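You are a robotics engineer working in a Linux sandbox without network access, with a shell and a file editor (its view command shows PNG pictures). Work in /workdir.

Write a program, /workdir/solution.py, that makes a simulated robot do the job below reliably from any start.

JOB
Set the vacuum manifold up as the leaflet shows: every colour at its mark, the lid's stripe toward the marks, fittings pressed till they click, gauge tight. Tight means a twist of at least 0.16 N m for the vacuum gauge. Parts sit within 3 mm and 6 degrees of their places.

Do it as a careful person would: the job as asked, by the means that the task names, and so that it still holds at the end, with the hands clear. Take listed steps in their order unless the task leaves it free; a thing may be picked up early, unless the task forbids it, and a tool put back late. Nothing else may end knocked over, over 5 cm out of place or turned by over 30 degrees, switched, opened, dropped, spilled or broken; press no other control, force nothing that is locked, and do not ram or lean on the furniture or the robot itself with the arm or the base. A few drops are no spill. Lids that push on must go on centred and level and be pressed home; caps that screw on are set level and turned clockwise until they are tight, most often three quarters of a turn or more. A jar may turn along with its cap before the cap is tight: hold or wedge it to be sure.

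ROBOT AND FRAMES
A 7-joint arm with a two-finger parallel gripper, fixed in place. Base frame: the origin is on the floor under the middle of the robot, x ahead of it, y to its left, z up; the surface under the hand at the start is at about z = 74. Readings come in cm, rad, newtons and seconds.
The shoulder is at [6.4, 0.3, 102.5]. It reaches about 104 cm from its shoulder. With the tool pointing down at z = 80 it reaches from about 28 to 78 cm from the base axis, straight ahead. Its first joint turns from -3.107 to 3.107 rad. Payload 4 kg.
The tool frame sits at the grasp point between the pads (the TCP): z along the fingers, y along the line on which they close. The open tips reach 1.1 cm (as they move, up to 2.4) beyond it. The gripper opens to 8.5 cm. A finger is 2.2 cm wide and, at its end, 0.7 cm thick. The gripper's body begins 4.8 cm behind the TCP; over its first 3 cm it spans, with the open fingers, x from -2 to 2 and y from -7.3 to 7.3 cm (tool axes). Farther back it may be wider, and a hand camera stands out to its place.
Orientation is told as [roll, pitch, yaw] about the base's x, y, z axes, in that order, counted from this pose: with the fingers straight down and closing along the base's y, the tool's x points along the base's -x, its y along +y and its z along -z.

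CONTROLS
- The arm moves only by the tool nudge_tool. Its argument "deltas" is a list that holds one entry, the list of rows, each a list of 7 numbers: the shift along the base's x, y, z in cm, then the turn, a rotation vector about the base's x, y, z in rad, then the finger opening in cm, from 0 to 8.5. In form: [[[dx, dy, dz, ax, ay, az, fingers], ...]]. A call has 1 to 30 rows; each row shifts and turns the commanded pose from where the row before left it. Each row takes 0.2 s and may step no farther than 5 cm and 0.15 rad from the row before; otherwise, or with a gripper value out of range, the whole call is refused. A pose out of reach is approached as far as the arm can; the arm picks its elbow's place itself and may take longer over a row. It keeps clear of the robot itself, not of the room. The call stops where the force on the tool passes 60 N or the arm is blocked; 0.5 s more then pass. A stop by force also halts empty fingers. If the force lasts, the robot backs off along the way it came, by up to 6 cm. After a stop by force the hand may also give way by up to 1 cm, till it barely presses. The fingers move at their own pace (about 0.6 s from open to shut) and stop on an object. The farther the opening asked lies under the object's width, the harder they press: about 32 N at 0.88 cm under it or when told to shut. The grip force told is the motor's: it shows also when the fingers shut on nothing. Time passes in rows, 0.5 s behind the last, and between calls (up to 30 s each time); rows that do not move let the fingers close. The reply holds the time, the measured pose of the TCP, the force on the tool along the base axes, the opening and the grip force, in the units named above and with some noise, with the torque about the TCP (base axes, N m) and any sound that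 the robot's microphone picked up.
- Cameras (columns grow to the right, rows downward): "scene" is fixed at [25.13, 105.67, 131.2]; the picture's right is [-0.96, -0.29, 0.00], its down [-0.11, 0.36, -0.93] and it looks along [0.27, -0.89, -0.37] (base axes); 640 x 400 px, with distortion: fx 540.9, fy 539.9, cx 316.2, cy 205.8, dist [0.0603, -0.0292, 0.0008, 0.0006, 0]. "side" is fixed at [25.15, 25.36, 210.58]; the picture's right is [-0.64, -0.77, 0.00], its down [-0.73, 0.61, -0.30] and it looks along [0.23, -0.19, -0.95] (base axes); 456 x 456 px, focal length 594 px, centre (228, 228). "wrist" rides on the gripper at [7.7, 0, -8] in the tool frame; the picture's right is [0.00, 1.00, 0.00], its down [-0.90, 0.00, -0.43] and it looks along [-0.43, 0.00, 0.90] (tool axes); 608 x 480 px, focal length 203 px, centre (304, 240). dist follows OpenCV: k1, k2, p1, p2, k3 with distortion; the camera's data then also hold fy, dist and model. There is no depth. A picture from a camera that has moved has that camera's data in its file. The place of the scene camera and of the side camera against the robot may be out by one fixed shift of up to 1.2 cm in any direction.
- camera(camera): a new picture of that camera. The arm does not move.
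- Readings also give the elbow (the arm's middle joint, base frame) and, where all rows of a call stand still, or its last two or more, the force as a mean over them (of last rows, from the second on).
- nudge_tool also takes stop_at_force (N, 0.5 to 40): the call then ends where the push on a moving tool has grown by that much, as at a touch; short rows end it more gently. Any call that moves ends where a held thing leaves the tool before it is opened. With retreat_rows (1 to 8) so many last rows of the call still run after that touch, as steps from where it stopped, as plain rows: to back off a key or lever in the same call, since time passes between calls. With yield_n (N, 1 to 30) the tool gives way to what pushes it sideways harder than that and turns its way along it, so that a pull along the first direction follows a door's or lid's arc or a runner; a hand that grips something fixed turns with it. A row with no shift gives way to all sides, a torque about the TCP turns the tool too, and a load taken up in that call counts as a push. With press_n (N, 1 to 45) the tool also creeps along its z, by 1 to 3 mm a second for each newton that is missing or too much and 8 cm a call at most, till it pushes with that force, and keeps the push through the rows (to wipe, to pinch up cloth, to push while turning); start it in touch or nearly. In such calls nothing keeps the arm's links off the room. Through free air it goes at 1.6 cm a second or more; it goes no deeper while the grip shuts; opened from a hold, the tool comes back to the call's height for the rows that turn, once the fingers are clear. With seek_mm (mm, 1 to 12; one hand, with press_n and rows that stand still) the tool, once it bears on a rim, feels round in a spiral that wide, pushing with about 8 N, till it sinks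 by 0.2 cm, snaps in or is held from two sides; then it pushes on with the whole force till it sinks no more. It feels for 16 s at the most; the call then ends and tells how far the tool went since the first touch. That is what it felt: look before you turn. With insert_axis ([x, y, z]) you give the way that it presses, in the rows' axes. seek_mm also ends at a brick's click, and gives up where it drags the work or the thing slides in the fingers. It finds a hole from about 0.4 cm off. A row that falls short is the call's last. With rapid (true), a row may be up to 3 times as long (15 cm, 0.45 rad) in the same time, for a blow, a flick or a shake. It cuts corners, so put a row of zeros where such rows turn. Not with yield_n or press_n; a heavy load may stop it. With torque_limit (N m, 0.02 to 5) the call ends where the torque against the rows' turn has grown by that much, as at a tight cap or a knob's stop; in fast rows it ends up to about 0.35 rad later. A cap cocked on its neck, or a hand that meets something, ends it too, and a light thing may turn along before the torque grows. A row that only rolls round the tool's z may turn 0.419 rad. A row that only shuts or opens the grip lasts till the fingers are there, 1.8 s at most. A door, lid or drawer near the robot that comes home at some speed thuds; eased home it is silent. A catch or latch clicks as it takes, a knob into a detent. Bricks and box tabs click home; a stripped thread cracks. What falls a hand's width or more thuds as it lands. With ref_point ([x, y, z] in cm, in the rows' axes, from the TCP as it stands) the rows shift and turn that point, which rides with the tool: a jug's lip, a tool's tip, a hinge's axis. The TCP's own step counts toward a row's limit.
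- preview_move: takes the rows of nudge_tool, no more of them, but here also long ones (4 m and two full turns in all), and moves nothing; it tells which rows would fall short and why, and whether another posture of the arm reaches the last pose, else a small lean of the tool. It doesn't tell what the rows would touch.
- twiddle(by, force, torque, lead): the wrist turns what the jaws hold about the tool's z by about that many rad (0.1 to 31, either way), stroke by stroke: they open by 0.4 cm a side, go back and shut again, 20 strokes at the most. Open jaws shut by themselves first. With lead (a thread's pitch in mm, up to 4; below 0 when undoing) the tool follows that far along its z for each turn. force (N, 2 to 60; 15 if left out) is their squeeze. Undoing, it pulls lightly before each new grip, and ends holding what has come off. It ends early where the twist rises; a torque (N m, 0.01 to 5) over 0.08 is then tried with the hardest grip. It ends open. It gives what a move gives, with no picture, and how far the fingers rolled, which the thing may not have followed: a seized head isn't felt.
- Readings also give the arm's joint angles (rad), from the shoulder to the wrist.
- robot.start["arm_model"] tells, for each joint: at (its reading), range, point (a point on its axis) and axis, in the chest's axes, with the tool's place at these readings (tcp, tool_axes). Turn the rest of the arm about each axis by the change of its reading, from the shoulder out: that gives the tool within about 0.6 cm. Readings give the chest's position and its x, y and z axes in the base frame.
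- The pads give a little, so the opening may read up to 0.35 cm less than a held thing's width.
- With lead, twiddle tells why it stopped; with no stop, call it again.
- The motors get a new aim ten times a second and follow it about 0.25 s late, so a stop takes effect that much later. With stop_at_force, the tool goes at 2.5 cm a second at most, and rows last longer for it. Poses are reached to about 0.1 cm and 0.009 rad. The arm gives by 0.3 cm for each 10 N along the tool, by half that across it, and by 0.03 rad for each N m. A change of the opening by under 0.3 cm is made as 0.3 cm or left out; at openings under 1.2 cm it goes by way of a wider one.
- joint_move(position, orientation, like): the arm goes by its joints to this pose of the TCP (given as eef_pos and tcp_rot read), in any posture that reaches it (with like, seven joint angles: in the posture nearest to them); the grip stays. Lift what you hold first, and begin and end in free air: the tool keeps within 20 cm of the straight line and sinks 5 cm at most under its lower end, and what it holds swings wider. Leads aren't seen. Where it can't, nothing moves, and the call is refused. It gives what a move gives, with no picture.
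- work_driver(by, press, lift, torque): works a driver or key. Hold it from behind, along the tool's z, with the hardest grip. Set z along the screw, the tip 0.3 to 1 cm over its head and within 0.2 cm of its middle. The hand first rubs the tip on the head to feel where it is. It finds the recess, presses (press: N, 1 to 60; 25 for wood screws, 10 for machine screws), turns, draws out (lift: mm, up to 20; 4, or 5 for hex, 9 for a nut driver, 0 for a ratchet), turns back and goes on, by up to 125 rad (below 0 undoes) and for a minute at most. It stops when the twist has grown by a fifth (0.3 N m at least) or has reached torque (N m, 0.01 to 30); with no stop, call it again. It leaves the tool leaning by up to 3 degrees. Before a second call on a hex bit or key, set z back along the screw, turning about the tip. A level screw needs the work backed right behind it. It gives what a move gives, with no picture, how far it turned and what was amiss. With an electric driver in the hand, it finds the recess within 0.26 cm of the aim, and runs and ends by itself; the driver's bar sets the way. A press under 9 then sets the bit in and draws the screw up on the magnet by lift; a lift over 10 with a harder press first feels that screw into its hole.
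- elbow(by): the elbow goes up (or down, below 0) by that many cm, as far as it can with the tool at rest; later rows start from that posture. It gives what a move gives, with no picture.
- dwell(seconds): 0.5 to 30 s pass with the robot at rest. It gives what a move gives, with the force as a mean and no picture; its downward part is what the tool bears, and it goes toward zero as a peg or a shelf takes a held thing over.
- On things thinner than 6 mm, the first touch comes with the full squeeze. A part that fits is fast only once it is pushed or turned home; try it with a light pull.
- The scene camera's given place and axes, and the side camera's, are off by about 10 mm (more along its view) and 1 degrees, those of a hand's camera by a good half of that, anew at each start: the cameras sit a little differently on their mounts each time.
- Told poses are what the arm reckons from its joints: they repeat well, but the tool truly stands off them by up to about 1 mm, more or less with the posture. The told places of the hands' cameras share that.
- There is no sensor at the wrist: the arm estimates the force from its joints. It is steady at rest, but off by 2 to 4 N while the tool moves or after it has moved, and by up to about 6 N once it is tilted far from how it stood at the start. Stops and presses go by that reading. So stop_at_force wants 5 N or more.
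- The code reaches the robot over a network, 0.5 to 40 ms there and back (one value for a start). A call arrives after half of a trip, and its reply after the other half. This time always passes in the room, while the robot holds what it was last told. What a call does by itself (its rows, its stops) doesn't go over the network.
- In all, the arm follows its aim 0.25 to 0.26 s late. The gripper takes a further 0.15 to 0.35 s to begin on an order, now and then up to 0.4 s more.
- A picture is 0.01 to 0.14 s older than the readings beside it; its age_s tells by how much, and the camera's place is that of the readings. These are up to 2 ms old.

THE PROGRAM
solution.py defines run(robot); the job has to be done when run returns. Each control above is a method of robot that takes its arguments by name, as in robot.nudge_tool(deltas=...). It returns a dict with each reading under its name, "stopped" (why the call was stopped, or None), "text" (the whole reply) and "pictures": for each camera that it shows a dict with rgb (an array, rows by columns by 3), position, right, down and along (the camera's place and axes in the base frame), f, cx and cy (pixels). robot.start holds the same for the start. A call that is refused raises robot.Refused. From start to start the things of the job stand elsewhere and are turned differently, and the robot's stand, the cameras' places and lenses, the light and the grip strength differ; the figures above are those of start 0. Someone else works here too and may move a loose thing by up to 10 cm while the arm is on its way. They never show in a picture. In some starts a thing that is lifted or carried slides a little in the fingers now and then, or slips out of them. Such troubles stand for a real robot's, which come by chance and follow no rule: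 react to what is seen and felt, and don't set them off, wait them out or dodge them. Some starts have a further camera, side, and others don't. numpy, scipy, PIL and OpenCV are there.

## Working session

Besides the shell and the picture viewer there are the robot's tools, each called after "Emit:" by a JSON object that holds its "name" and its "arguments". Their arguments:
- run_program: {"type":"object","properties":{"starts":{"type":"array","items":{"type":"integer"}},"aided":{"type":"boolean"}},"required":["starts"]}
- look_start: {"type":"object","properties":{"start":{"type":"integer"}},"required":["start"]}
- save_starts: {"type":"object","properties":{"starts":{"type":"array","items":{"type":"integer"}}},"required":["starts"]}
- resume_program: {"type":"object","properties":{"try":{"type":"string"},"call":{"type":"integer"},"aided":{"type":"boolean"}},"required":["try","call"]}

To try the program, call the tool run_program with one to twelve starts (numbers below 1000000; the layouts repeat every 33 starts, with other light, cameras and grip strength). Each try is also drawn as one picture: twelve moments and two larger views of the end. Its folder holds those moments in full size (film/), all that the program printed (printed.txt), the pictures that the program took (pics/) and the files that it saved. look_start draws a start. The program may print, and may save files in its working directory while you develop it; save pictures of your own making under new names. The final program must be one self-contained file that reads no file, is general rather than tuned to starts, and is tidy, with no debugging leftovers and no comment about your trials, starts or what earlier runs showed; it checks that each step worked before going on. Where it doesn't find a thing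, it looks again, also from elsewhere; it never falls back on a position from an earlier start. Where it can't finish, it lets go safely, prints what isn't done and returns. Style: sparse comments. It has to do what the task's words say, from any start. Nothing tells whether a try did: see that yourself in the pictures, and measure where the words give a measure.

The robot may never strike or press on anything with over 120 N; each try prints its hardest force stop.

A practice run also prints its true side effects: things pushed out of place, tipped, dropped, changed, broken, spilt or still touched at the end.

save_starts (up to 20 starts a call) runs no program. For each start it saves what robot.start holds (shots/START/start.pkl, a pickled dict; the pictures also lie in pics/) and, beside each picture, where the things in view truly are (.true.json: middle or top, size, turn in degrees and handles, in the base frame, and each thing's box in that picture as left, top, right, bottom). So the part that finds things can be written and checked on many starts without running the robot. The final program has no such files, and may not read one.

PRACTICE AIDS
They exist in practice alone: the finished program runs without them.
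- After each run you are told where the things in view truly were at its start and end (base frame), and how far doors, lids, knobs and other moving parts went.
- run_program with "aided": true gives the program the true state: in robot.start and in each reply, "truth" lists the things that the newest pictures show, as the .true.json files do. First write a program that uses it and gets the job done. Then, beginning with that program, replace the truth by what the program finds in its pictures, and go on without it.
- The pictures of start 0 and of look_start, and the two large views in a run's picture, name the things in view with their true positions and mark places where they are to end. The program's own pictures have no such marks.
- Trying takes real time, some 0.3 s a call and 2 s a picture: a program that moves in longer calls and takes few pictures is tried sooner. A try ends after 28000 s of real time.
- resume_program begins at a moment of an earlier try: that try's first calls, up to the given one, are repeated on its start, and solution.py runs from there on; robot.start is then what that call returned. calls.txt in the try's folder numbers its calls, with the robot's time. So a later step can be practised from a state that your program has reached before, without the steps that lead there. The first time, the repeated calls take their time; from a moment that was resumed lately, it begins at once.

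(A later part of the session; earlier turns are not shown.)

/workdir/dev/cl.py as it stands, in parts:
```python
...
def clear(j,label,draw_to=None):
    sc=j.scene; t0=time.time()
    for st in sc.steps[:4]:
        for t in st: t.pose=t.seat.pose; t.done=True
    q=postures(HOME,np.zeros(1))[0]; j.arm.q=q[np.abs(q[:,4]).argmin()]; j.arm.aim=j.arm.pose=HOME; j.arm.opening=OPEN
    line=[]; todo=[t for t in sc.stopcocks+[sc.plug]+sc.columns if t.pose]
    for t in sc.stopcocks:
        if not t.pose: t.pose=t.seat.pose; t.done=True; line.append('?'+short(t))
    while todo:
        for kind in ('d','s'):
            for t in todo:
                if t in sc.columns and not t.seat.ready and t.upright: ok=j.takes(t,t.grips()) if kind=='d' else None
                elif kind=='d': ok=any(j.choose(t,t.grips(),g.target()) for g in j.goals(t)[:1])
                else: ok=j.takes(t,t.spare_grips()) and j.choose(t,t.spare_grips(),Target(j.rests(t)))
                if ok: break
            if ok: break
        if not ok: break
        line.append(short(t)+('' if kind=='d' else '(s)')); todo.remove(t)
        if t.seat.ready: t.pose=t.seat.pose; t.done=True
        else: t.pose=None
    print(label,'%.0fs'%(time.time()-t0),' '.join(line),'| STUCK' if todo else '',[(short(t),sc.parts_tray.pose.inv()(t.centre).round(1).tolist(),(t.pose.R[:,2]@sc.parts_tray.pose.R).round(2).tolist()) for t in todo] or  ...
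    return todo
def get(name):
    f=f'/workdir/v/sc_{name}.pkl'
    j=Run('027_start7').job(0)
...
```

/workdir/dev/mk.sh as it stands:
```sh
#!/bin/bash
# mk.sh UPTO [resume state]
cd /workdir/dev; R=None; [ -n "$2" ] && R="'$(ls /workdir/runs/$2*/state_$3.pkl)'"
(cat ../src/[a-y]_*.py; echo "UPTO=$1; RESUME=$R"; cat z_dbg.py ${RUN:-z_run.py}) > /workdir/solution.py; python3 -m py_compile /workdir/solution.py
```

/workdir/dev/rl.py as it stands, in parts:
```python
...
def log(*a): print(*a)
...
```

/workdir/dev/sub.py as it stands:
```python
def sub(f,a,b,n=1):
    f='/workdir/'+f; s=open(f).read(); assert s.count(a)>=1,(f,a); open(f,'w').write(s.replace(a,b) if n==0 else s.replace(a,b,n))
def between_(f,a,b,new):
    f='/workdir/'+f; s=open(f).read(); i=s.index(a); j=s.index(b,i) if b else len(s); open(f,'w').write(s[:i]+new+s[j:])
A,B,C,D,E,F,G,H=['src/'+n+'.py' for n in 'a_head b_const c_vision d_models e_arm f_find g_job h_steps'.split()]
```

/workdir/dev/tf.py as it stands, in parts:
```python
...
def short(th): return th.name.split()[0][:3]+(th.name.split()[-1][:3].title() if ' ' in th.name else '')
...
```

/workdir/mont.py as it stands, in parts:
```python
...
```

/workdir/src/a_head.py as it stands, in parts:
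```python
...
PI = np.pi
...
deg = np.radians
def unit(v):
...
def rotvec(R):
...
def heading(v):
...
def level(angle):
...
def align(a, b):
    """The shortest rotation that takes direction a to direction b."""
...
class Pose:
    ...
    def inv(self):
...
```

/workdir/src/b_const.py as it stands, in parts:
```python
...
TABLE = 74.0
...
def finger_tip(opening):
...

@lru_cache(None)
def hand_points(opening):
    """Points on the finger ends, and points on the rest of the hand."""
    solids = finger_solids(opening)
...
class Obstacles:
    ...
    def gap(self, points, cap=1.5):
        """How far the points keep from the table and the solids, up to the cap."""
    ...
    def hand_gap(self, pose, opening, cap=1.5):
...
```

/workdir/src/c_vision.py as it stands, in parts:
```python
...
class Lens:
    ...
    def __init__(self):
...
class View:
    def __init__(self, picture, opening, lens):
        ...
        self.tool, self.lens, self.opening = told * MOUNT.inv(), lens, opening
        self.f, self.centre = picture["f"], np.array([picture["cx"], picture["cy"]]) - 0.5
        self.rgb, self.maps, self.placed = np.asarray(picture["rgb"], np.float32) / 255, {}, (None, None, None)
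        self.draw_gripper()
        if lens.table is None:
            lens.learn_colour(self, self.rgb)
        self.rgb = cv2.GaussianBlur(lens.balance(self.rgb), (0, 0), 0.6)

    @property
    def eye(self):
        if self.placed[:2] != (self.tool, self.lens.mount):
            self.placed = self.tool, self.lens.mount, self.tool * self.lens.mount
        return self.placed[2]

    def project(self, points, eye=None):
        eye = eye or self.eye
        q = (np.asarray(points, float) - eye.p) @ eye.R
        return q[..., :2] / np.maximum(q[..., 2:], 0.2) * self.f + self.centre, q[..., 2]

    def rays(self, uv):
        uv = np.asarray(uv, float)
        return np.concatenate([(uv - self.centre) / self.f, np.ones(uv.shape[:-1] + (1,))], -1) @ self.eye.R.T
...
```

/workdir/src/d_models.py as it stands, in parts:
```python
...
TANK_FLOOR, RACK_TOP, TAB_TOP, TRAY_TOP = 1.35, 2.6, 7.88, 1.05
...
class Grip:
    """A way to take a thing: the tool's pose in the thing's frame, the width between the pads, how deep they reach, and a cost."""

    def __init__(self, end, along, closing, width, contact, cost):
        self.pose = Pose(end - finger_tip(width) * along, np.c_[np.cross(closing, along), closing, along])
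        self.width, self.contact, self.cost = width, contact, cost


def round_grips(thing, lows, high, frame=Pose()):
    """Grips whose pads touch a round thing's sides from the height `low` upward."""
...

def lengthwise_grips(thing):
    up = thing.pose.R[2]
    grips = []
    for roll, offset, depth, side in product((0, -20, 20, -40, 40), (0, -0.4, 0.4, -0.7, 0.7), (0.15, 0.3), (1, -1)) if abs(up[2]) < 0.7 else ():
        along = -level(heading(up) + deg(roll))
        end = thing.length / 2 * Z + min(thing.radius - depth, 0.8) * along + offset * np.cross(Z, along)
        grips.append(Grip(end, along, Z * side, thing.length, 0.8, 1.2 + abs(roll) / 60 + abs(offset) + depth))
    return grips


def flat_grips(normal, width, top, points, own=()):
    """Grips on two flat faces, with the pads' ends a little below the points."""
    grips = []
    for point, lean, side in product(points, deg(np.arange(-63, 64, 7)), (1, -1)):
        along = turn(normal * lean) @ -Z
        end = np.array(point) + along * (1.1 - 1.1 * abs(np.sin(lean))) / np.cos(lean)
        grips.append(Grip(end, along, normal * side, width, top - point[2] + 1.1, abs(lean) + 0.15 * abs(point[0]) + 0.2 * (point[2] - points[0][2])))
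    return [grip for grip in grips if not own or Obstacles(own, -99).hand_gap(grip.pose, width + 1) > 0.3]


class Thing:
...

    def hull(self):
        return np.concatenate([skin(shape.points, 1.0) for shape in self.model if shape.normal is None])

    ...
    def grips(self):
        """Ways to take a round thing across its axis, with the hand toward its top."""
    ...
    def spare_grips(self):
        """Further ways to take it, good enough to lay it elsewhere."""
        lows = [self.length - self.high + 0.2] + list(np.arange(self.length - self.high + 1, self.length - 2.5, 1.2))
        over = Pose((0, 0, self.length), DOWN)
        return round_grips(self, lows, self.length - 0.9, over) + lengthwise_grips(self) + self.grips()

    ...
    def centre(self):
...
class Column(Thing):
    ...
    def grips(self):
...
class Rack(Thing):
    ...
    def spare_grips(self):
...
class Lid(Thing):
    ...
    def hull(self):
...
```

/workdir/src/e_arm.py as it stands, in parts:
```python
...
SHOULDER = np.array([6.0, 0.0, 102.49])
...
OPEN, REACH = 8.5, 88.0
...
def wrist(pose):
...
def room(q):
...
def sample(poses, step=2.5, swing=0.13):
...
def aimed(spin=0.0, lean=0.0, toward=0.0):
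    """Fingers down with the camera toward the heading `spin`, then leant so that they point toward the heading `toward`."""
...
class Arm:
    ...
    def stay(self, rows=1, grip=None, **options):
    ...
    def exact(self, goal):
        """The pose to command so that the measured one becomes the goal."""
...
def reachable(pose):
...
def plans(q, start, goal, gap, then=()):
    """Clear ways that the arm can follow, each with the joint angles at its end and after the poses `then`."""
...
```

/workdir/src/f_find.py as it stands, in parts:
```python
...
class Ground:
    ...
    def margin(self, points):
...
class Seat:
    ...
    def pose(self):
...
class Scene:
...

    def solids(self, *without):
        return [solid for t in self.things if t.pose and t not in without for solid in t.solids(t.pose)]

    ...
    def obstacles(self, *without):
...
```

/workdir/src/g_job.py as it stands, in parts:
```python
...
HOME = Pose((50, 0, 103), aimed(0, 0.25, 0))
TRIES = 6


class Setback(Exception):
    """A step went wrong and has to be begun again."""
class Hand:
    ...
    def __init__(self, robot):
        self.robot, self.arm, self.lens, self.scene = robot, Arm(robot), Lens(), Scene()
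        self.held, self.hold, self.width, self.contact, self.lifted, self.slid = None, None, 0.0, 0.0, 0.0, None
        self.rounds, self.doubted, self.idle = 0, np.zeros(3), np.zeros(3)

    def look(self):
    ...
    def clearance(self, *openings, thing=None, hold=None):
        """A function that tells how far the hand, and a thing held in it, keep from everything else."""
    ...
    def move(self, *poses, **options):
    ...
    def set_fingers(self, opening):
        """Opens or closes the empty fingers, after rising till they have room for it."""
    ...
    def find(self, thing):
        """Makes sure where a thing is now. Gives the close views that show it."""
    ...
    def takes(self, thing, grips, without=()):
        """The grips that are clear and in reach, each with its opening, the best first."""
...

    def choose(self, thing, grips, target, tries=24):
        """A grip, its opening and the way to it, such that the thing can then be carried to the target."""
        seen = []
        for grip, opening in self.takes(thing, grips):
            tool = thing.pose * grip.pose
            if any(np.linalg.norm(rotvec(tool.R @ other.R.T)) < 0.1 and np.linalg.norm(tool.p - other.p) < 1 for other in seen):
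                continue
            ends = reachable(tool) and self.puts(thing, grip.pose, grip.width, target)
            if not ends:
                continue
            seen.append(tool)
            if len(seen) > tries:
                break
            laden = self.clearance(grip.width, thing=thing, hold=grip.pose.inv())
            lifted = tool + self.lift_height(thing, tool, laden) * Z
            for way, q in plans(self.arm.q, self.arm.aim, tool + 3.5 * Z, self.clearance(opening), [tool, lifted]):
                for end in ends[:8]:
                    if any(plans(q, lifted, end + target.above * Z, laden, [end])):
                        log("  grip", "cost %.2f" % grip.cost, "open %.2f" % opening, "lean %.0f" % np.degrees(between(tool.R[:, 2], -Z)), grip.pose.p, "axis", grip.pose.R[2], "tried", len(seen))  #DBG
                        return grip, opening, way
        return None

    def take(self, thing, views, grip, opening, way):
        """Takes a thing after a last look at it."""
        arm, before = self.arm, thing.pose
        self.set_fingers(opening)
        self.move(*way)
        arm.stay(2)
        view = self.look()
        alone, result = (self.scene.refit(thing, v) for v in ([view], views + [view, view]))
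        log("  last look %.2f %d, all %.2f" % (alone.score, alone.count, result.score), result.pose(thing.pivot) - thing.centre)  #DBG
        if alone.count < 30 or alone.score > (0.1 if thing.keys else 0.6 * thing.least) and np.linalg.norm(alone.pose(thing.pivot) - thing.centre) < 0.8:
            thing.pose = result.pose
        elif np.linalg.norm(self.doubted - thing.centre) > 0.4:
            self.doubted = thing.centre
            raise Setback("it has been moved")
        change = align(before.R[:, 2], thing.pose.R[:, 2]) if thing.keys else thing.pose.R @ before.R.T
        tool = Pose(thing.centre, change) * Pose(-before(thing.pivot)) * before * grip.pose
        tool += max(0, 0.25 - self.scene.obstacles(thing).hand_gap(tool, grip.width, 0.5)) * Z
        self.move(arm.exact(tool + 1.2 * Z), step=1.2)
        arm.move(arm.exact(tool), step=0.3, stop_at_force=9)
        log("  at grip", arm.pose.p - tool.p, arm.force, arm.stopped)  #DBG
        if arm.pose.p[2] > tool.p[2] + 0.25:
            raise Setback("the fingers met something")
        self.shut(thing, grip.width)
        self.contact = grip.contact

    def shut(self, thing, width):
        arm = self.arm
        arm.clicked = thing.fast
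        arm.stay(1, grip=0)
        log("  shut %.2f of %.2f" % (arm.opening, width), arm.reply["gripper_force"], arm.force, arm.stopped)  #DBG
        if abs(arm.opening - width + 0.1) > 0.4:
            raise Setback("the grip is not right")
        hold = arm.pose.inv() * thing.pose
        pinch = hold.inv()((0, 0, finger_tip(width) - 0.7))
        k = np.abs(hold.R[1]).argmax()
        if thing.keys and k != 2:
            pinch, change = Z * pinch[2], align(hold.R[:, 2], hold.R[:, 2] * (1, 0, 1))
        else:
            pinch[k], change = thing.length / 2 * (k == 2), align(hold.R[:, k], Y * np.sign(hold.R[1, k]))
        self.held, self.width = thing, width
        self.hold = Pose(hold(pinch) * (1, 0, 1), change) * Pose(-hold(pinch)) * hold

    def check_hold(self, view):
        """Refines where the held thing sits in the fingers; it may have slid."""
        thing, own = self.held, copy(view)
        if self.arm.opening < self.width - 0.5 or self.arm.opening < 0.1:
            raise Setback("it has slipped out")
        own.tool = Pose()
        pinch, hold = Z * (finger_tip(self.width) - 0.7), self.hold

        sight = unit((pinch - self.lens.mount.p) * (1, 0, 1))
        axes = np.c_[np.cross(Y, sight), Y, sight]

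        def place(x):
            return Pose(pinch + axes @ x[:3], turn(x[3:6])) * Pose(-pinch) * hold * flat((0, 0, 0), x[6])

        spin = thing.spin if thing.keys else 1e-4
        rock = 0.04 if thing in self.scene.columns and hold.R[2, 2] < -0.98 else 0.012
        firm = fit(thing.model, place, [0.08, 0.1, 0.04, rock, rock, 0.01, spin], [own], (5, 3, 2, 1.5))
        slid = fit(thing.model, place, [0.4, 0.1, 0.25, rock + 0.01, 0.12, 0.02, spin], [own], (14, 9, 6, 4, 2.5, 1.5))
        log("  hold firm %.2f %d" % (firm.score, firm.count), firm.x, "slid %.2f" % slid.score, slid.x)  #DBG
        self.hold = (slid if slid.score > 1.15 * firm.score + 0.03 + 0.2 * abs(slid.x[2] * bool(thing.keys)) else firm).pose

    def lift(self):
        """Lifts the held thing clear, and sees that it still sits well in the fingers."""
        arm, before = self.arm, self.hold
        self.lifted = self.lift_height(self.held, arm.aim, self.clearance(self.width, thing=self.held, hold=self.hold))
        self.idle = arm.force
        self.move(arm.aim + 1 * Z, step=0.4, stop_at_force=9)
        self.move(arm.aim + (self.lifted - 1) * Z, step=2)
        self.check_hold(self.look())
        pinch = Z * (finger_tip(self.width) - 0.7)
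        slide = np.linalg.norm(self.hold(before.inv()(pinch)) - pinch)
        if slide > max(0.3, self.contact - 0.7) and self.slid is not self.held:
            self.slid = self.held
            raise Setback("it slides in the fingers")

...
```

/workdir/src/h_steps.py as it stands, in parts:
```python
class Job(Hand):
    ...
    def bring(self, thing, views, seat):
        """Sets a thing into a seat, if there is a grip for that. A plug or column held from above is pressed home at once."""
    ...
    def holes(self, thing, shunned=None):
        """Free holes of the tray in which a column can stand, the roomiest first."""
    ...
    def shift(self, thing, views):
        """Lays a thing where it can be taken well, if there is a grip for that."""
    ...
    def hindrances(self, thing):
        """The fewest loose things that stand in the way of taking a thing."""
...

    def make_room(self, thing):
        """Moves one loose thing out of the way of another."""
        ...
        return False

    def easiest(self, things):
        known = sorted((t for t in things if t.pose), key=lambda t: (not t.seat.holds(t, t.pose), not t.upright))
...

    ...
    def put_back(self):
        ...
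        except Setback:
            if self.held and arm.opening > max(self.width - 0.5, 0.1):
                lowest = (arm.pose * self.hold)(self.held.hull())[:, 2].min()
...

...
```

```bash
cd /workdir/dev; cat rl.py | head -70; cat > why.py <<'E'
from cl import *
def why(name):
    j=get(name); sc=j.scene
    todo=clear(j,name)
    for t in todo:
        others=[o for o in todo if o is not t]
        for lab,g in (('grips',t.grips()),('spare',t.spare_grips())):
            tk=j.takes(t,g); tk2=j.takes(t,g,others)
            inreach=sum(26<np.linalg.norm(wrist(t.pose*x.pose))<72 for x in g)
            ob=sc.obstacles(t,*others)
            best=max([min(ob.hand_gap(t.pose*x.pose,x.width+0.35,0.8),ob.hand_gap(t.pose*x.pose,x.width,0.8)) for x in g if 26<np.linalg.norm(wrist(t.pose*x.pose))<72],default=-9)
            print('  ',short(t),t.centre.round(1),'r %.0f'%np.hypot(*t.centre[:2]),lab,len(g),'inreach',inreach,'takes',len(tk),'alone',len(tk2),'reachable',sum(reachable(t.pose*x.pose) for x,_ in tk2),'bestgap alone %.2f'%best)
for a in sys.argv[1:]: why(a)
E
(python3 why.py 010_start0 010_start2 010_start12 010_start15 010_start22 010_start25 > /tmp/a.txt 2>&1 &) ; python3 why.py 010_start28 010_start31 026_start4 026_start5 026_start7 026_start9 > /tmp/b.txt 2>&1; sleep 20; cat /tmp/a.txt /tmp/b.txt
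```

```text
from lib import *
import json
exec(compile(open('/workdir/dev/z_dbg.py').read().split('_look =')[0].replace('def log(','def _log('),'dbg','exec'),globals())
np.set_printoptions(precision=2,suppress=True,linewidth=200)
def log(*a): print(*a)
import lib
class Run:
    """offline access to a run: r.job(k) restores the state at view k; r.view(k)"""
    def __init__(s,name):
        s.d=glob.glob(f'/workdir/runs/{name}')[0]; s.S=pickle.load(open(s.d+'/views.pkl','rb'))
        s.files=sorted(glob.glob(s.d+'/pics/*_wrist.png'),key=lambda f:int(os.path.basename(f).split('_')[0]))[-len(s.S):]
        st=sorted(glob.glob(s.d+'/state_*.pkl')); s.ground=pickle.load(open(st[0],'rb'))[1] if st else None
        s.lens=Lens(); s.lens.mount=Pose(*s.S[-1]['mount']); s.lens.table=s.S[-1]['table']
    def view(s,k):
        j=json.load(open(s.files[k][:-4]+'.json')); j['rgb']=cv2.imread(s.files[k])[:,:,::-1]
        v=View(j,s.S[k]['opening'],s.lens); v.tool=v.tool.moved(s.S[k].get('offset',np.zeros(6))); return v
    def job(s,k=-1,st=None):
        d=s.S[k] if st is None else pickle.load(open(s.d+f'/state_{st}.pkl','rb'))[0]
        j=Job.__new__(Job); j.lens=Lens(); j.held=j.hold=None; j.scene=Scene(); j.arm=Arm.__new__(Arm); restore(j,d,s.ground)
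        j.arm.q=d['q']; j.arm.opening=d['opening']; j.arm.pose=j.arm.aim
        j.held=next((t for t in j.scene.things if t.name==d['held']),None); j.hold=d['hold'] and Pose(*d['hold']); j.width=d['opening']
        return j
    def draw(s,k,centre=None,half=(130,100),zoom=2,st=None):
        v=s.view(k); j=s.job(k if st is None else st); it=[(t.model,v.tool*j.hold if t is j.held else t.pose) for t in j.scene.things if t.pose and t.model]
        if isinstance(centre,str): t=[t for t in j.scene.things if t.name==centre][0]; centre=v.tool(j.hold(t.pivot)) if t is j.held else t.centre
        if centre is None: centre=v.tool((0,0,2))
        im=draw(v,it,centre,half,zoom); cv2.putText(im,str(k),(4,18),0,0.6,(0,0,255),2); return im
def T(j,name): return [t for t in j.scene.things if t.name==name][0]
if __name__=='__main__':
    # rl.py RUN cols zoom half centre|- views...
    r=Run(sys.argv[1]); z=float(sys.argv[3]); h=int(sys.argv[4]); c=None if sys.argv[5]=='-' else sys.argv[5]
    mont([r.draw(int(k.split(':')[0]),c,(h,int(h*.8)),z,int(k.split(':')[1]) if ':' in k else None) for k in sys.argv[6:]],int(sys.argv[2]),'/workdir/v/a.png')
010_start0 30s redSto yelSto plu redCol purCol bluSto(s) greCol(s) bluCol(s) | STUCK [('greSto', [12.2, 1.4, 1.7], [0.86, -0.51, -0.01]), ('purSto', [4.6, 9.7, 1.7], [0.97, 0.25, -0.01]), ('yelCol', [10.9, -8.1, 1.9], [0.08, -1.0, 0.04])]
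   greSto [67.9 21.8 75.7] r 71 grips 194 inreach 52 takes 0 alone 0 reachable 0 bestgap alone -0.33
   greSto [67.9 21.8 75.7] r 71 spare 370 inreach 188 takes 0 alone 0 reachable 0 bestgap alone -0.23
   purSto [60.3 30.2 75.6] r 67 grips 194 inreach 46 takes 0 alone 0 reachable 0 bestgap alone -1.29
   purSto [60.3 30.2 75.6] r 67 spare 376 inreach 228 takes 0 alone 0 reachable 0 bestgap alone -0.41
   yelCol [66.5 12.3 75.9] r 68 grips 990 inreach 794 takes 0 alone 0 reachable 0 bestgap alone -0.72
   yelCol [66.5 12.3 75.9] r 68 spare 1850 inreach 1340 takes 0 alone 0 reachable 0 bestgap alone 0.17
010_start2 12s yelSto bluSto purSto yelCol greCol purCol redSto(s) greSto(s) redCol(s) | STUCK [('bluCol', [11.6, 7.7, 1.8], [0.39, 0.92, 0.01])]
   bluCol [57.2 43.5 75.8] r 72 grips 990 inreach 152 takes 0 alone 0 reachable 0 bestgap alone -0.01
   bluCol [57.2 43.5 75.8] r 72 spare 1892 inreach 1004 takes 0 alone 0 reachable 0 bestgap alone 0.05
010_start12 22s bluSto plu redCol greCol purCol redSto(s) yelCol(s) | STUCK [('yelSto', [3.4, -0.2, 1.8], [-0.92, -0.4, -0.01]), ('greSto', [11.6, -7.0, 1.7], [0.51, 0.86, -0.01]), ('purSto', [4.7, -7.5, 1.8], [0.99, 0.16, -0.01]), ('bluCol', [2.9, 3.9, 1.9], [-0.03, -1.0, 0.01])]
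   yelSto [48.9 21.9 75.7] r 54 grips 194 inreach 150 takes 0 alone 0 reachable 0 bestgap alone 0.16
   yelSto [48.9 21.9 75.7] r 54 spare 376 inreach 304 takes 0 alone 2 reachable 2 bestgap alone 0.21
   greSto [56.3 14.2 75.7] r 58 grips 194 inreach 110 takes 0 alone 0 reachable 0 bestgap alone 0.13
   greSto [56.3 14.2 75.7] r 58 spare 384 inreach 300 takes 0 alone 0 reachable 0 bestgap alone 0.18
   purSto [49.5 14.5 75.7] r 52 grips 194 inreach 146 takes 0 alone 0 reachable 0 bestgap alone -0.79
   purSto [49.5 14.5 75.7] r 52 spare 384 inreach 302 takes 0 alone 0 reachable 0 bestgap alone -0.00
   bluCol [48.9 26.  75.9] r 55 grips 990 inreach 990 takes 0 alone 0 reachable 0 bestgap alone -0.13
   bluCol [48.9 26.  75.9] r 55 spare 1892 inreach 1720 takes 0 alone 26 reachable 26 bestgap alone 0.53
010_start15 13s ?greSto redSto yelSto purSto plu redCol yelCol bluCol bluSto(s) purCol(s) | STUCK [('greCol', [11.4, 6.4, 2.7], [-0.2, -0.93, 0.31])]
   greCol [72.  22.  76.7] r 75 grips 1012 inreach 714 takes 0 alone 0 reachable 0 bestgap alone 0.02
   greCol [72.  22.  76.7] r 75 spare 1722 inreach 840 takes 0 alone 0 reachable 0 bestgap alone 0.02
010_start22 22s yelSto bluCol purCol purSto redSto(s) greSto(s) plu(s) yelCol(s) | STUCK [('bluSto', [6.3, 13.7, 0.5], [0.73, -0.69, -0.02]), ('redCol', [10.9, 0.5, 1.8], [0.21, 0.98, 0.02])]
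   bluSto [57.1 39.1 74.5] r 69 grips 188 inreach 108 takes 0 alone 0 reachable 0 bestgap alone -1.02
   bluSto [57.1 39.1 74.5] r 69 spare 382 inreach 262 takes 0 alone 0 reachable 0 bestgap alone 0.03
   redCol [61.8 26.  75.8] r 67 grips 990 inreach 416 takes 0 alone 0 reachable 0 bestgap alone -0.72
   redCol [61.8 26.  75.8] r 67 spare 1892 inreach 1268 takes 0 alone 0 reachable 0 bestgap alone -0.13
010_start25 20s ?redSto yelSto bluSto purSto plu redCol purCol greCol(s) | STUCK [('greSto', [2.5, 1.2, 1.5], [0.54, 0.84, -0.01]), ('yelCol', [9.5, 12.2, 1.5], [-0.56, 0.75, -0.35]), ('bluCol', [10.6, 3.1, 1.9], [0.06, -1.0, -0.01])]
   greSto [53.2 31.8 75.5] r 62 grips 160 inreach 58 takes 0 alone 0 reachable 0 bestgap alone 0.08
   greSto [53.2 31.8 75.5] r 62 spare 314 inreach 212 takes 0 alone 0 reachable 0 bestgap alone 0.08
   yelCol [60.2 42.8 75.5] r 74 grips 728 inreach 324 takes 0 alone 0 reachable 0 bestgap alone 0.10
   yelCol [60.2 42.8 75.5] r 74 spare 1984 inreach 894 takes 0 alone 0 reachable 0 bestgap alone 0.12
   bluCol [61.3 33.7 75.8] r 70 grips 982 inreach 862 takes 0 alone 0 reachable 0 bestgap alone -1.03
   bluCol [61.3 33.7 75.8] r 70 spare 1878 inreach 1208 takes 0 alone 4 reachable 4 bestgap alone 0.33
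010_start28 19s greSto plu yelCol greCol purSto bluCol purCol bluSto(s) redCol(s) | STUCK [('redSto', [12.7, 7.4, 1.7], [-0.73, -0.68, -0.0]), ('yelSto', [11.6, 11.0, 1.7], [-0.58, -0.81, -0.06])]
   redSto [53.5 42.8 75.7] r 69 grips 194 inreach 194 takes 0 alone 0 reachable 0 bestgap alone 0.10
   redSto [53.5 42.8 75.7] r 69 spare 370 inreach 308 takes 0 alone 0 reachable 0 bestgap alone 0.10
   yelSto [52.5 46.4 75.7] r 70 grips 188 inreach 188 takes 0 alone 0 reachable 0 bestgap alone -0.29
   yelSto [52.5 46.4 75.7] r 70 spare 366 inreach 304 takes 0 alone 0 reachable 0 bestgap alone 0.13
010_start31 26s greSto plu redCol purCol purSto(s) bluCol redSto(s) yelCol(s) | STUCK [('yelSto', [-3.2, -0.8, 1.8], [0.64, -0.77, 0.03]), ('bluSto', [3.5, 4.8, 1.7], [-0.78, 0.62, 0.03]), ('greCol', [-3.0, -7.4, 1.8], [0.0, -1.0, 0.02])]
   yelSto [42.4 19.8 75.7] r 47 grips 194 inreach 194 takes 0 alone 0 reachable 0 bestgap alone -0.01
   yelSto [42.4 19.8 75.7] r 47 spare 366 inreach 328 takes 0 alone 0 reachable 0 bestgap alone 0.05
   bluSto [49.2 25.4 75.6] r 55 grips 160 inreach 160 takes 0 alone 0 reachable 0 bestgap alone 0.15
   bluSto [49.2 25.4 75.6] r 55 spare 294 inreach 290 takes 0 alone 0 reachable 0 bestgap alone 0.15
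   greCol [42.6 13.2 75.8] r 45 grips 982 inreach 852 takes 0 alone 0 reachable 0 bestgap alone 0.06
   greCol [42.6 13.2 75.8] r 45 spare 1878 inreach 1710 takes 0 alone 25 reachable 25 bestgap alone 0.43
026_start4 21s redSto yelCol bluSto(s) purSto(s) plu(s) redCol(s) bluCol(s) greSto | STUCK [('yelSto', [16.2, 12.1, 1.1], [1.0, -0.01, 0.01])]
   yelSto [61.9 47.6 75.1] r 78 grips 230 inreach 18 takes 0 alone 0 reachable 0 bestgap alone -0.54
   yelSto [61.9 47.6 75.1] r 78 spare 552 inreach 238 takes 0 alone 0 reachable 0 bestgap alone -0.14
026_start5 15s yelSto greSto bluSto plu redCol greCol bluCol yelCol(s) | STUCK [('redSto', [17.0, 13.7, 0.4], [0.99, -0.12, 0.1]), ('purSto', [12.3, -3.3, 1.8], [-0.78, 0.62, -0.02]), ('purCol', [11.0, -7.2, 1.8], [0.06, 1.0, -0.02])]
   redSto [67.6 39.3 74.4] r 78 grips 246 inreach 18 takes 0 alone 0 reachable 0 bestgap alone -0.67
   redSto [67.6 39.3 74.4] r 78 spare 456 inreach 154 takes 0 alone 0 reachable 0 bestgap alone 0.11
   purSto [63.  22.3 75.7] r 67 grips 192 inreach 180 takes 0 alone 0 reachable 0 bestgap alone -0.06
   purSto [63.  22.3 75.7] r 67 spare 402 inreach 284 takes 0 alone 4 reachable 4 bestgap alone 0.31
   purCol [61.7 18.4 75.8] r 64 grips 950 inreach 604 takes 0 alone 0 reachable 0 bestgap alone -0.64
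   purCol [61.7 18.4 75.8] r 64 spare 1846 inreach 1436 takes 0 alone 10 reachable 10 bestgap alone 0.43
026_start7 21s redSto yelSto greSto bluCol purSto plu(s) yelCol(s) | STUCK [('bluSto', [11.7, -0.3, 1.7], [-0.72, -0.69, -0.01]), ('redCol', [12.9, 8.3, 2.0], [0.29, 0.96, 0.06]), ('greCol', [12.4, -5.2, 1.9], [-0.13, 0.99, 0.01]), ('purCol', [3.3, -5.6, 1.8], [0.32, 0.95, 0.05])]
   bluSto [62.4 30.2 75.7] r 69 grips 194 inreach 194 takes 0 alone 0 reachable 0 bestgap alone -0.30
   bluSto [62.4 30.2 75.7] r 69 spare 376 inreach 294 takes 0 alone 0 reachable 0 bestgap alone -0.30
   redCol [63.7 38.8 76. ] r 75 grips 990 inreach 148 takes 0 alone 0 reachable 0 bestgap alone -0.24
   redCol [63.7 38.8 76. ] r 75 spare 1850 inreach 892 takes 0 alone 0 reachable 0 bestgap alone 0.12
   greCol [63.1 25.4 75.9] r 68 grips 984 inreach 544 takes 0 alone 0 reachable 0 bestgap alone -0.21
   greCol [63.1 25.4 75.9] r 68 spare 1880 inreach 1280 takes 0 alone 12 reachable 12 bestgap alone 0.55
   purCol [54.  25.  75.8] r 59 grips 982 inreach 670 takes 0 alone 0 reachable 0 bestgap alone 0.01
   purCol [54.  25.  75.8] r 59 spare 1842 inreach 1530 takes 0 alone 0 reachable 0 bestgap alone 0.09
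026_start9 19s yelSto bluSto purSto plu redCol redSto(s) greSto(s) yelCol(s) greCol(s) bluCol(s)  
```

```bash
cd /workdir/dev; python3 - <<'E'
from sub import *
between_(D,'def lengthwise_grips','def flat_grips','''def rough_grips(thing):
    """Grips from above that straddle a lying thing in any direction; it may turn as the fingers shut."""
    body, grips = thing.pose(thing.hull()), []
    core = thing.pose(np.outer(np.linspace(0, thing.length, 21), Z))
    long = thing.length > 2 * thing.radius + 3
    anchors = core[[10, 6, 14, 17]] if long else [thing.pose(Z * (thing.length / 2 + 0.25))]
    for spin, lean, (rank, anchor), aside in product(deg(np.arange(0, 360, 7.5)), deg([0, 7, 14]), enumerate(anchors), (0, -0.4, 0.4, -0.75, 0.75)):
        frame = Pose(anchor, aimed(heading(thing.pose.R[:, 2]) + spin, lean, heading(anchor - SHOULDER))) * Pose(aside * X)
        (x, y, _), (core_x, _, core_z) = frame.inv()(body).T, frame.inv()(core).T
        askew, within = abs(np.sin(2 * spin)), abs(core_x) < 1.0
        if long and not (within.all() or abs(np.sin(spin)) < 0.45 and abs(aside) < 0.1) or rank and within.all():
            continue
        lo, hi = y[abs(x) < 1.25].min(), y[abs(x) < 1.25].max()
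        for depth in (thing.radius - 0.13, 0.35):
            end = frame((0, (lo + hi) / 2, core_z[within].max() + min(depth, 0.8)))
            cost = 2.5 + askew + abs(aside) + 2 * lean + 0.2 * rank + 2 * max(0, 0.5 - depth)
            grips.append(Grip(thing.pose.inv()(end), *(frame.R.T @ thing.pose.R)[[2, 1]], hi - lo, 0.8, cost, rough=True))
    return grips


''')
sub(D,'''    def __init__(self, end, along, closing, width, contact, cost):''','''    def __init__(self, end, along, closing, width, contact, cost, rough=False):''')
sub(D,'self.width, self.contact, self.cost = width, contact, cost','self.width, self.contact, self.cost, self.rough = width, contact, cost, rough')
sub(D,'''        return round_grips(self, lows, self.length - 0.9, over) + lengthwise_grips(self) + self.grips()''','''        rough = rough_grips(self) if abs(self.pose.R[2, 2]) < 0.8 else []
        return round_grips(self, lows, self.length - 0.9, over) + self.grips() + [grip for grip in rough if grip.width < OPEN - 0.3]''')
E
cat lib.py | head -20; (python3 cl.py 010_start0 010_start2 010_start12 010_start15 010_start22 010_start25 > /tmp/a.txt 2>&1 &) ; python3 cl.py 010_start28 010_start31 026_start4 026_start5 026_start7 026_start9 > /tmp/b.txt 2>&1; sleep 30; cat /tmp/a.txt /tmp/b.txt
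```

```text
import sys,glob,pickle,os
sys.path.insert(0,'/workdir')
_ns={}
for _f in sorted(glob.glob('/workdir/src/[a-y]_*.py')):
    exec(compile(open(_f).read(),_f,'exec'),globals())
from mont import mont
np.set_printoptions(precision=3,suppress=True,linewidth=200)
def draw(view,items,centre=None,half=40,zoom=5,blockers=()):
    im=np.clip(view.rgb*255,0,255).astype(np.uint8)[:,:,::-1]
    if centre is None: c=view.centre; 
    else: c=view.project(centre)[0]
    hx,hy=(half,half) if np.isscalar(half) else half
    M=np.array([[zoom,0,zoom*(hx-c[0])],[0,zoom,zoom*(hy-c[1])]],float)
    im=cv2.warpAffine(im,M,(int(2*hx*zoom),int(2*hy*zoom)),flags=cv2.INTER_CUBIC)
    for model,pose in items:
        P,uv,n,o=outline(model,pose,view,1.5,blockers)
        for u in uv@M[:,:2].T+M[:,2]: cv2.circle(im,(int(round(u[0])),int(round(u[1]))),1 if zoom>2 else 0,(255,0,255),-1)
    return im
from scipy.optimize import least_squares
def hull_dist(view,pts,uv):
010_start0 39s redSto yelSto plu redCol purCol greSto(s) bluSto(s) purSto(s) yelCol(s) bluCol(s) | STUCK [('greCol', [12.1, 10.4, 1.7], [-0.15, 0.95, -0.26])]
010_start2 17s yelSto bluSto purSto yelCol greCol purCol redSto(s) greSto(s) redCol(s) | STUCK [('bluCol', [11.6, 7.7, 1.8], [0.39, 0.92, 0.01])]
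010_start12 41s bluSto plu redCol greCol purCol redSto(s) greSto(s) purSto(s) yelCol(s) | STUCK [('yelSto', [3.4, -0.2, 1.8], [-0.92, -0.4, -0.01]), ('bluCol', [2.9, 3.9, 1.9], [-0.03, -1.0, 0.01])]
010_start15 15s ?greSto redSto yelSto purSto plu redCol yelCol bluCol bluSto(s) purCol(s) | STUCK [('greCol', [11.4, 6.4, 2.7], [-0.2, -0.93, 0.31])]
010_start22 29s yelSto bluCol purCol purSto redSto(s) greSto(s) bluSto(s) plu(s) yelCol(s) | STUCK [('redCol', [10.9, 0.5, 1.8], [0.21, 0.98, 0.02])]
010_start25 26s ?redSto yelSto bluSto purSto plu redCol purCol greSto(s) greCol(s) | STUCK [('yelCol', [9.5, 12.2, 1.5], [-0.56, 0.75, -0.35]), ('bluCol', [10.6, 3.1, 1.9], [0.06, -1.0, -0.01])]
010_start28 28s greSto plu yelCol greCol purSto bluCol purCol redSto(s) yelSto(s) bluSto(s) redCol(s)  
010_start31 44s greSto plu redCol purCol yelSto(s) purSto(s) bluCol redSto(s) bluSto(s) yelCol(s) greCol(s)  
026_start4 33s redSto yelCol greSto(s) bluSto(s) purSto(s) plu(s) redCol(s) bluCol(s) | STUCK [('yelSto', [16.2, 12.1, 1.1], [1.0, -0.01, 0.01])]
026_start5 22s yelSto greSto bluSto plu redCol greCol bluCol redSto(s) yelCol(s) | STUCK [('purSto', [12.3, -3.3, 1.8], [-0.78, 0.62, -0.02]), ('purCol', [11.0, -7.2, 1.8], [0.06, 1.0, -0.02])]
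026_start7 40s redSto yelSto greSto bluCol purSto plu(s) redCol(s) yelCol(s) greCol(s) bluSto(s) purCol(s)  
026_start9 24s yelSto bluSto purSto plu redCol redSto(s) greSto(s) yelCol(s) greCol(s) bluCol(s)  
```

```bash
cd /workdir/dev; python3 - <<'E'
from sub import *
between_(H,'    def make_room(self','    def easiest','''    def slide(self, thing, way, wanted):
        """How far a thing has to slide one way, with what lies before it, till a wanted one can be gripped; and the poses of them all then."""
        scene = self.scene
        lying, fixed = scene.lying, scene.obstacles(*scene.lying)
        poses = {t: t.pose for t in lying}
        moving, allowed = [thing], {t: min(0, fixed.gap(t.body + 0.2 * Z)) - 0.25 for t in lying}
        try:
            for distance in np.arange(1.0, 18):
                for t in moving:
                    t.pose += way
                    if fixed.gap(t.body + 0.2 * Z) < allowed[t] or scene.ground.margin(t.body).min() < 3:
                        return None
                    moving += [u for u in lying if u not in moving and Obstacles(t.solids(t.pose), -99).gap(u.body) < 0.5]
                for t in set(moving) & set(wanted):
                    others = scene.obstacles(t)
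                    if any(others.hand_gap(t.pose * g.pose + 0.4 * Z, g.width + 1) > 0.4 and reachable(t.pose * g.pose) for g in wanted[t]):
                        return distance + 0.7, {t: t.pose for t in moving}
        finally:
            for t in lying:
                t.pose = poses[t]

    def strokes(self, thing, way, distance):
        """Straight strokes of the fingertips that push a thing one way, each with its cost."""
        scene, middle = self.scene, thing.body.mean(0)
        fixed, everything, alone = scene.obstacles(*scene.lying), scene.obstacles(), Obstacles(thing.solids(thing.pose), -99)
        for spin, lean, aside, floor in product(range(4), deg([0, 7, 14]), (0, -0.4, 0.4, -0.8, 0.8), (TABLE, TABLE + TRAY_TOP)):
            R = aimed(heading(way) + spin * PI / 2, lean, heading(middle - SHOULDER))
            tool = Pose(middle + aside * np.cross(Z, way) - finger_tip(FORK) * R[:, 2], R)
            tool += (floor + 0.2 - tool(hand_points(FORK)[0])[:, 2].min()) * Z
            back = next((s for s in np.arange(0, 7, 0.3) if alone.hand_gap(tool + -s * way, FORK) > 0.5), 0)
            start, end = tool + -back * way, tool + (distance + 0.6 - back) * way
            if back > 1 and reachable(start) and reachable(end):
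                gaps = [everything.hand_gap(start + h * Z, FORK, 0.5) for h in (0, 1.5, 3.5)] + [fixed.hand_gap(pose, FORK, 0.5) for pose in sample([start, end], 1.0)]
                if min(gaps) > 0.18:
                    yield 0.2 * distance + abs(aside) + 2 * lean + 0.3 * (spin % 2) + 3 * max(0, 0.38 - min(gaps)) + floor - TABLE, start, end

    def shoves(self, things):
        """The pushes that free one of the things, the best first."""
        wanted = {t: sorted(rough_grips(t), key=lambda g: g.cost + (g.width > 4))[:60] for t in things if t in self.scene.lying}
        options = []
        for thing, angle in product(wanted, np.arange(16) * PI / 8 + (self.scene.parts_tray.pose or Pose()).yaw):
            distance, after = self.slide(thing, level(angle), wanted) or (0, None)
            if after:
                options += [(cost + 0.5 * len(after), start, end, after) for cost, start, end in self.strokes(thing, level(angle), distance)]
        return [option[1:] for option in sorted(options, key=lambda o: o[0]) if not self.shunned(option[1])]

    def shove(self, things):
        """Pushes things along with the fingertips to where one of them can be gripped."""
        arm = self.arm
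        for start, end, after in self.shoves(things)[:30]:
            for way, _ in plans(arm.q, arm.aim, start + 3.5 * Z, self.clearance(FORK), [start, end, end + 3.5 * Z]):
                log("  shove", [t.name for t in after], start.p, end.p - start.p)  #DBG
                self.failed.append(start)
                self.set_fingers(FORK)
                self.move(*way)
                self.move(arm.exact(start + 1.2 * Z), step=1.2)
                self.move(arm.exact(start), step=0.3, stop_at_force=8)
                arm.move(arm.exact(end), step=0.5, stop_at_force=10)
                log("  shoved", arm.pose.p - end.p, arm.force, arm.stopped)  #DBG
                self.move(arm.aim + 0.4 * unit(start.p - end.p), step=0.4)
                self.move(arm.aim + 4 * Z, step=1.5)
                for thing, pose in after.items():
                    thing.pose = pose + (arm.pose.p - end.p) * (1, 1, 0)
                return True
        return False

    def make_room(self, thing):
        """Moves a loose thing out of the way of another, or else pushes them to where there is room."""
        queue = self.hindrances(thing)
        log("  hindered by", [t.name for t in queue])  #DBG
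        for other in queue:
            standing = other in self.scene.columns and other.upright
            if standing or self.takes(other, other.spare_grips()):
                views = self.find(other)
                if any(self.bring(other, views, hole) for hole in self.holes(other, thing)) if standing else self.shift(other, views):
                    return True
            queue += [t for t in self.hindrances(other) if t not in queue and t is not thing]
        return self.shove([thing] + queue)

''')
sub(G,'TRIES = 6','TRIES = 6\nFORK = 0.6  # the fingers\' opening for pushing')
sub(G,'''        self.rounds, self.doubted, self.idle = 0, np.zeros(3), np.zeros(3)''','''        self.rounds, self.doubted, self.idle, self.failed = 0, np.zeros(3), np.zeros(3), []''')
sub(G,'''    def choose(self, thing''','''    def shunned(self, tool, more=()):
        """Whether a tool pose is much like one that has been tried in vain."""
        return any(np.linalg.norm(tool.p - other.p) < 0.6 and np.linalg.norm(rotvec(tool.R @ other.R.T)) < 0.1 for other in [*self.failed, *more])

    def choose(self, thing''')
sub(G,'''            if any(np.linalg.norm(rotvec(tool.R @ other.R.T)) < 0.1 and np.linalg.norm(tool.p - other.p) < 1 for other in seen):
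                continue
            ends = reachable(tool) and''','''            ends = not self.shunned(tool, seen) and reachable(tool) and''')
sub(D,'''    @property
    def centre(self):''','''    @property
    def body(self):
        return self.pose(self.hull())

    @property
    def centre(self):''')
sub(D,'body, grips = thing.pose(thing.hull()), []','body, grips = thing.body, []')
sub(D,'''    def hull(self):
        return np.concatenate([skin''','''    @lru_cache(None)
    def hull(self):
        return np.concatenate([skin''')
sub(F,'''    def solids(self, *without):''','''    @property
    def lying(self):
        return [t for t in self.things if t.keys and t.pose and not t.upright]

    def solids(self, *without):''')
sub('dev/rl.py','j.held=j.hold=None;','j.held=j.hold=None; j.failed=[];')
sub('dev/cl.py','''        if not ok: break
''','''        if not ok:
            t1=time.time(); t=todo[0]; grp=[t]+j.hindrances(t); o=j.shoves(grp)
            o=next((x for x in o[:30] if any(plans(j.arm.q,j.arm.aim,x[0]+3.5*Z,j.clearance(FORK),[x[0],x[1],x[1]+3.5*Z]))),None)
            if not o or len(line)>20: break
            line.append('<%s %s %.0fs>'%('+'.join(map(short,o[2])),((o[1].p-o[0].p)@sc.parts_tray.pose.R)[:2].round(1),time.time()-t1))
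            for u,p in o[2].items(): u.pose=p
            continue
''')
E
(python3 cl.py 010_start0 010_start2 010_start12 010_start15 > /tmp/a.txt 2>&1 &) ; python3 cl.py 010_start22 010_start25 026_start4 026_start5 > /tmp/b.txt 2>&1; sleep 20; cat /tmp/a.txt /tmp/b.txt
```

```text
010_start0 41s redSto yelSto plu redCol purCol greSto(s) bluSto(s) purSto(s) yelCol(s) bluCol(s) <greCol [0.  3.3] 6s> greCol  
010_start2 19s yelSto bluSto purSto yelCol greCol purCol redSto(s) greSto(s) redCol(s) <bluCol [0.  5.3] 4s> bluCol  
010_start12 60s bluSto plu redCol greCol purCol redSto(s) greSto(s) purSto(s) yelCol(s) <yelSto+bluCol [-0.   7.3] 10s> bluCol(s) yelSto(s)  
010_start15 20s ?greSto redSto yelSto purSto plu redCol yelCol bluCol bluSto(s) purCol(s) <greCol [-0.   5.3] 4s> greCol  
010_start22 37s yelSto bluCol purCol purSto redSto(s) greSto(s) bluSto(s) plu(s) yelCol(s) <redCol [-0.  11.3] 5s> redCol(s)  
010_start25 37s ?redSto yelSto bluSto purSto plu redCol purCol greSto(s) greCol(s) <yelCol [-1.3  3. ] 6s> yelCol bluCol(s)  
026_start4 41s redSto yelCol greSto(s) bluSto(s) purSto(s) plu(s) redCol(s) bluCol(s) <yelSto [-3.   1.3] 7s> yelSto(s)  
026_start5 44s yelSto greSto bluSto plu redCol greCol bluCol redSto(s) yelCol(s) <purSto+purCol [-0.  -4.3] 9s> purCol(s) purSto(s)  
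```

```bash
cd /workdir/dev; python3 - <<'E'
from sub import *
sub(G,'''        arm, before = self.arm, thing.pose
        self.set_fingers(opening)''','''        arm, before = self.arm, thing.pose
        self.set_fingers(opening)''')
sub(G,'''        self.move(arm.exact(tool + 1.2 * Z), step=1.2)
        arm.move(arm.exact(tool), step=0.3, stop_at_force=9)''','''        self.failed.append(before * grip.pose)
        self.move(arm.exact(tool + 3 * Z), step=1.2)
        if self.scene.obstacles().hand_gap(tool + 1.2 * Z, opening) > 0.3:
            self.move(arm.exact(tool + 1.2 * Z), step=1.2)
        arm.move(arm.exact(tool), step=0.3, stop_at_force=9)''')
sub(G,'''        self.shut(thing, grip.width)
        self.contact = grip.contact

    def shut(self, thing, width):
        arm = self.arm
        arm.clicked = thing.fast
        arm.stay(1, grip=0)
        log("  shut %.2f of %.2f" % (arm.opening, width), arm.reply["gripper_force"], arm.force, arm.stopped)  #DBG
        if abs(arm.opening - width + 0.1) > 0.4:
            raise Setback("the grip is not right")
        hold = arm.pose.inv() * thing.pose
        pinch = hold.inv()((0, 0, finger_tip(width) - 0.7))
        k = np.abs(hold.R[1]).argmax()
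        if thing.keys and k != 2:
            pinch, change = Z * pinch[2], align(hold.R[:, 2], hold.R[:, 2] * (1, 0, 1))
        else:
            pinch[k], change = thing.length / 2 * (k == 2), align(hold.R[:, k], Y * np.sign(hold.R[1, k]))
        self.held, self.width = thing, width
        self.hold = Pose(hold(pinch) * (1, 0, 1), change) * Pose(-hold(pinch)) * hold
''','''        self.shut(thing, grip)
        self.failed.pop()

    def shut(self, thing, grip):
        """Closes the fingers on a thing, which thereby lines up with the pads."""
        arm = self.arm
        arm.clicked = thing.fast
        arm.stay(1, grip=0)
        log("  shut %.2f of %.2f" % (arm.opening, grip.width), arm.reply["gripper_force"], arm.force, arm.stopped)  #DBG
        if arm.opening < 0.2 or abs(arm.opening - grip.width + 0.1) > 0.4 and not grip.rough:
            raise Setback("the grip is not right")
        self.held, self.grip, self.width = thing, grip, arm.opening + 0.1 if grip.rough else grip.width
        self.hold = hold = arm.pose.inv() * thing.pose
        if grip.rough:
            return
        pinch = hold.inv()((0, 0, finger_tip(grip.width) - 0.7))
        if thing.keys:
            pinch, change = Z * pinch[2], align(hold.R[:, 2], hold.R[:, 2] * (1, 0, 1))
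        else:
            k = np.abs(hold.R[1]).argmax()
            pinch[k], change = 0, align(hold.R[:, k], Y * np.sign(hold.R[1, k]))
        self.hold = Pose(hold(pinch) * (1, 0, 1), change) * Pose(-hold(pinch)) * hold
''')
sub(G,'self.held, self.hold, self.width, self.contact, self.lifted, self.slid = None, None, 0.0, 0.0, 0.0, None','self.held, self.hold, self.grip, self.width, self.lifted, self.slid = None, None, None, 0.0, 0.0, None')
sub(G,'''        self.check_hold(self.look())
        pinch = Z * (finger_tip(self.width) - 0.7)
        slide''','''        if self.grip.rough:
            self.width = arm.opening + 0.1
            return self.check_grip()
        self.check_hold(self.look())
        pinch = Z * (finger_tip(self.width) - 0.7)
        slide''')
sub(G,'self.contact - 0.7','self.grip.contact - 0.7')
sub(G,'''    def check_hold(self, view):
        """Refines where the held thing sits in the fingers; it may have slid."""
        thing, own = self.held, copy(view)
        if self.arm.opening < self.width - 0.5 or self.arm.opening < 0.1:
            raise Setback("it has slipped out")
        own.tool = Pose()
        pinch, hold = Z * (finger_tip(self.width) - 0.7), self.hold

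''','''    def holding(self):
        return bool(self.held) and self.arm.opening > max(0.15, 0.15 if self.grip.rough else self.width - 0.5)

    def check_grip(self):
        if not self.holding():
            raise Setback("it has slipped out")

    def check_hold(self, view):
        """Refines where the held thing sits in the fingers; it may have slid."""
        self.check_grip()
        thing, own = self.held, copy(view)
        own.tool = Pose()
        pinch, hold = Z * (finger_tip(self.width) - 0.7), self.hold
''')
sub(H,'if self.held and arm.opening > max(self.width - 0.5, 0.1):','if self.holding():',0)
sub(H,'''        arm = self.arm
        self.idle = arm.force
        if arm.move(arm.exact(end + 1 * Z)''','''        arm = self.arm
        self.check_grip()
        self.idle = arm.force
        if arm.move(arm.exact(end + 1 * Z)''')
E
./mk.sh 56 026_start7 310; grep -n "lengthwise" ../src/*
```

```text
(no output)
```

Emit:
{"name": "resume_program", "arguments": {"try": "026_start7", "call": 310}}

```text
start 7: the program ran to its end; ended at 3304 s after 1693 calls; force stops 1, the hardest at 60 N; side effects: none; picture: runs/029_start7/film.png
truly, at the start (base frame, cm): manifold tank middle [63.6, 0.6, 79.1], turned -84.0 degrees; collection rack middle [71.4, -31.2, 79.0], turned -92.0 degrees; manifold lid middle [60.0, -32.4, 76.4], turned -101.0 degrees; red collection tube middle [66.7, 34.7, 79.2], turned -90.0 degrees; yellow collection tube middle [66.7, 22.1, 79.2], turned -90.0 degrees; green collection tube middle [66.7, 30.5, 79.2], turned -90.0 degrees; blue collection tube middle [66.7, 38.9, 79.2], turned -90.0 degrees; purple collection tube middle [66.7, 26.3, 79.2], turned -90.0 degrees; red stopcock middle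 [50.4, 22.1, 77.1], turned -90.0 degrees; red filter column middle [63.3, 37.8, 75.9], turned -29.0 degrees; yellow stopcock middle [40.5, 30.9, 74.5], turned 169.0 degrees; yellow filter column middle [47.7, 37.4, 75.9], turned -9.0 degrees; green stopcock middle [46.7, 24.0, 75.6], turned 163.0 degrees; green filter column middle [63.2, 24.3, 75.9], turned -164.0 degrees; blanking plug middle [52.3, -22.3, 75.7], turned -100.0 degrees; blue stopcock middle [62.5, 30.0, 75.6], turned -47.0 degrees
truly, at the end (base frame, cm): manifold tank middle [63.5, 0.6, 79.1], turned -85.0 degrees; collection rack middle [63.4, 3.9, 79.3], turned -85.0 degrees; manifold lid middle [63.5, 3.8, 84.9], turned -84.0 degrees; red collection tube middle [62.5, 12.2, 79.5], turned -130.0 degrees; yellow collection tube middle [62.9, 8.9, 79.5], turned 66.0 degrees; green collection tube middle [63.2, 5.6, 79.5], turned -174.0 degrees; blue collection tube middle [63.8, -1.0, 79.5], turned -55.0 degrees; purple collection tube middle [64.1, -4.2, 79.5], turned 96.0 degrees; red stopcock middle [62.4, 12.0, 87.1], turned -88.0 degrees; red filter column middle [62.7, 12.0, 91.4], turned 94.0 degrees; yellow stopcock middle [62.7, 8.6, 87.1], turned -78.0 degrees; yellow filter column middle [63.0, 8.7, 91.4], turned -162.0 degrees; green stopcock middle [63.1, 5.3, 87.1], turned -78.0 degrees; green filter column middle [63.4, 5.4, 91.4], turned 99.0 degrees; blanking plug middle [63.7, 2.1, 86.7], turned 54.0 degrees; blue stopcock middle [63.7, -1.2, 87.1], turned -76.0 degrees
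```

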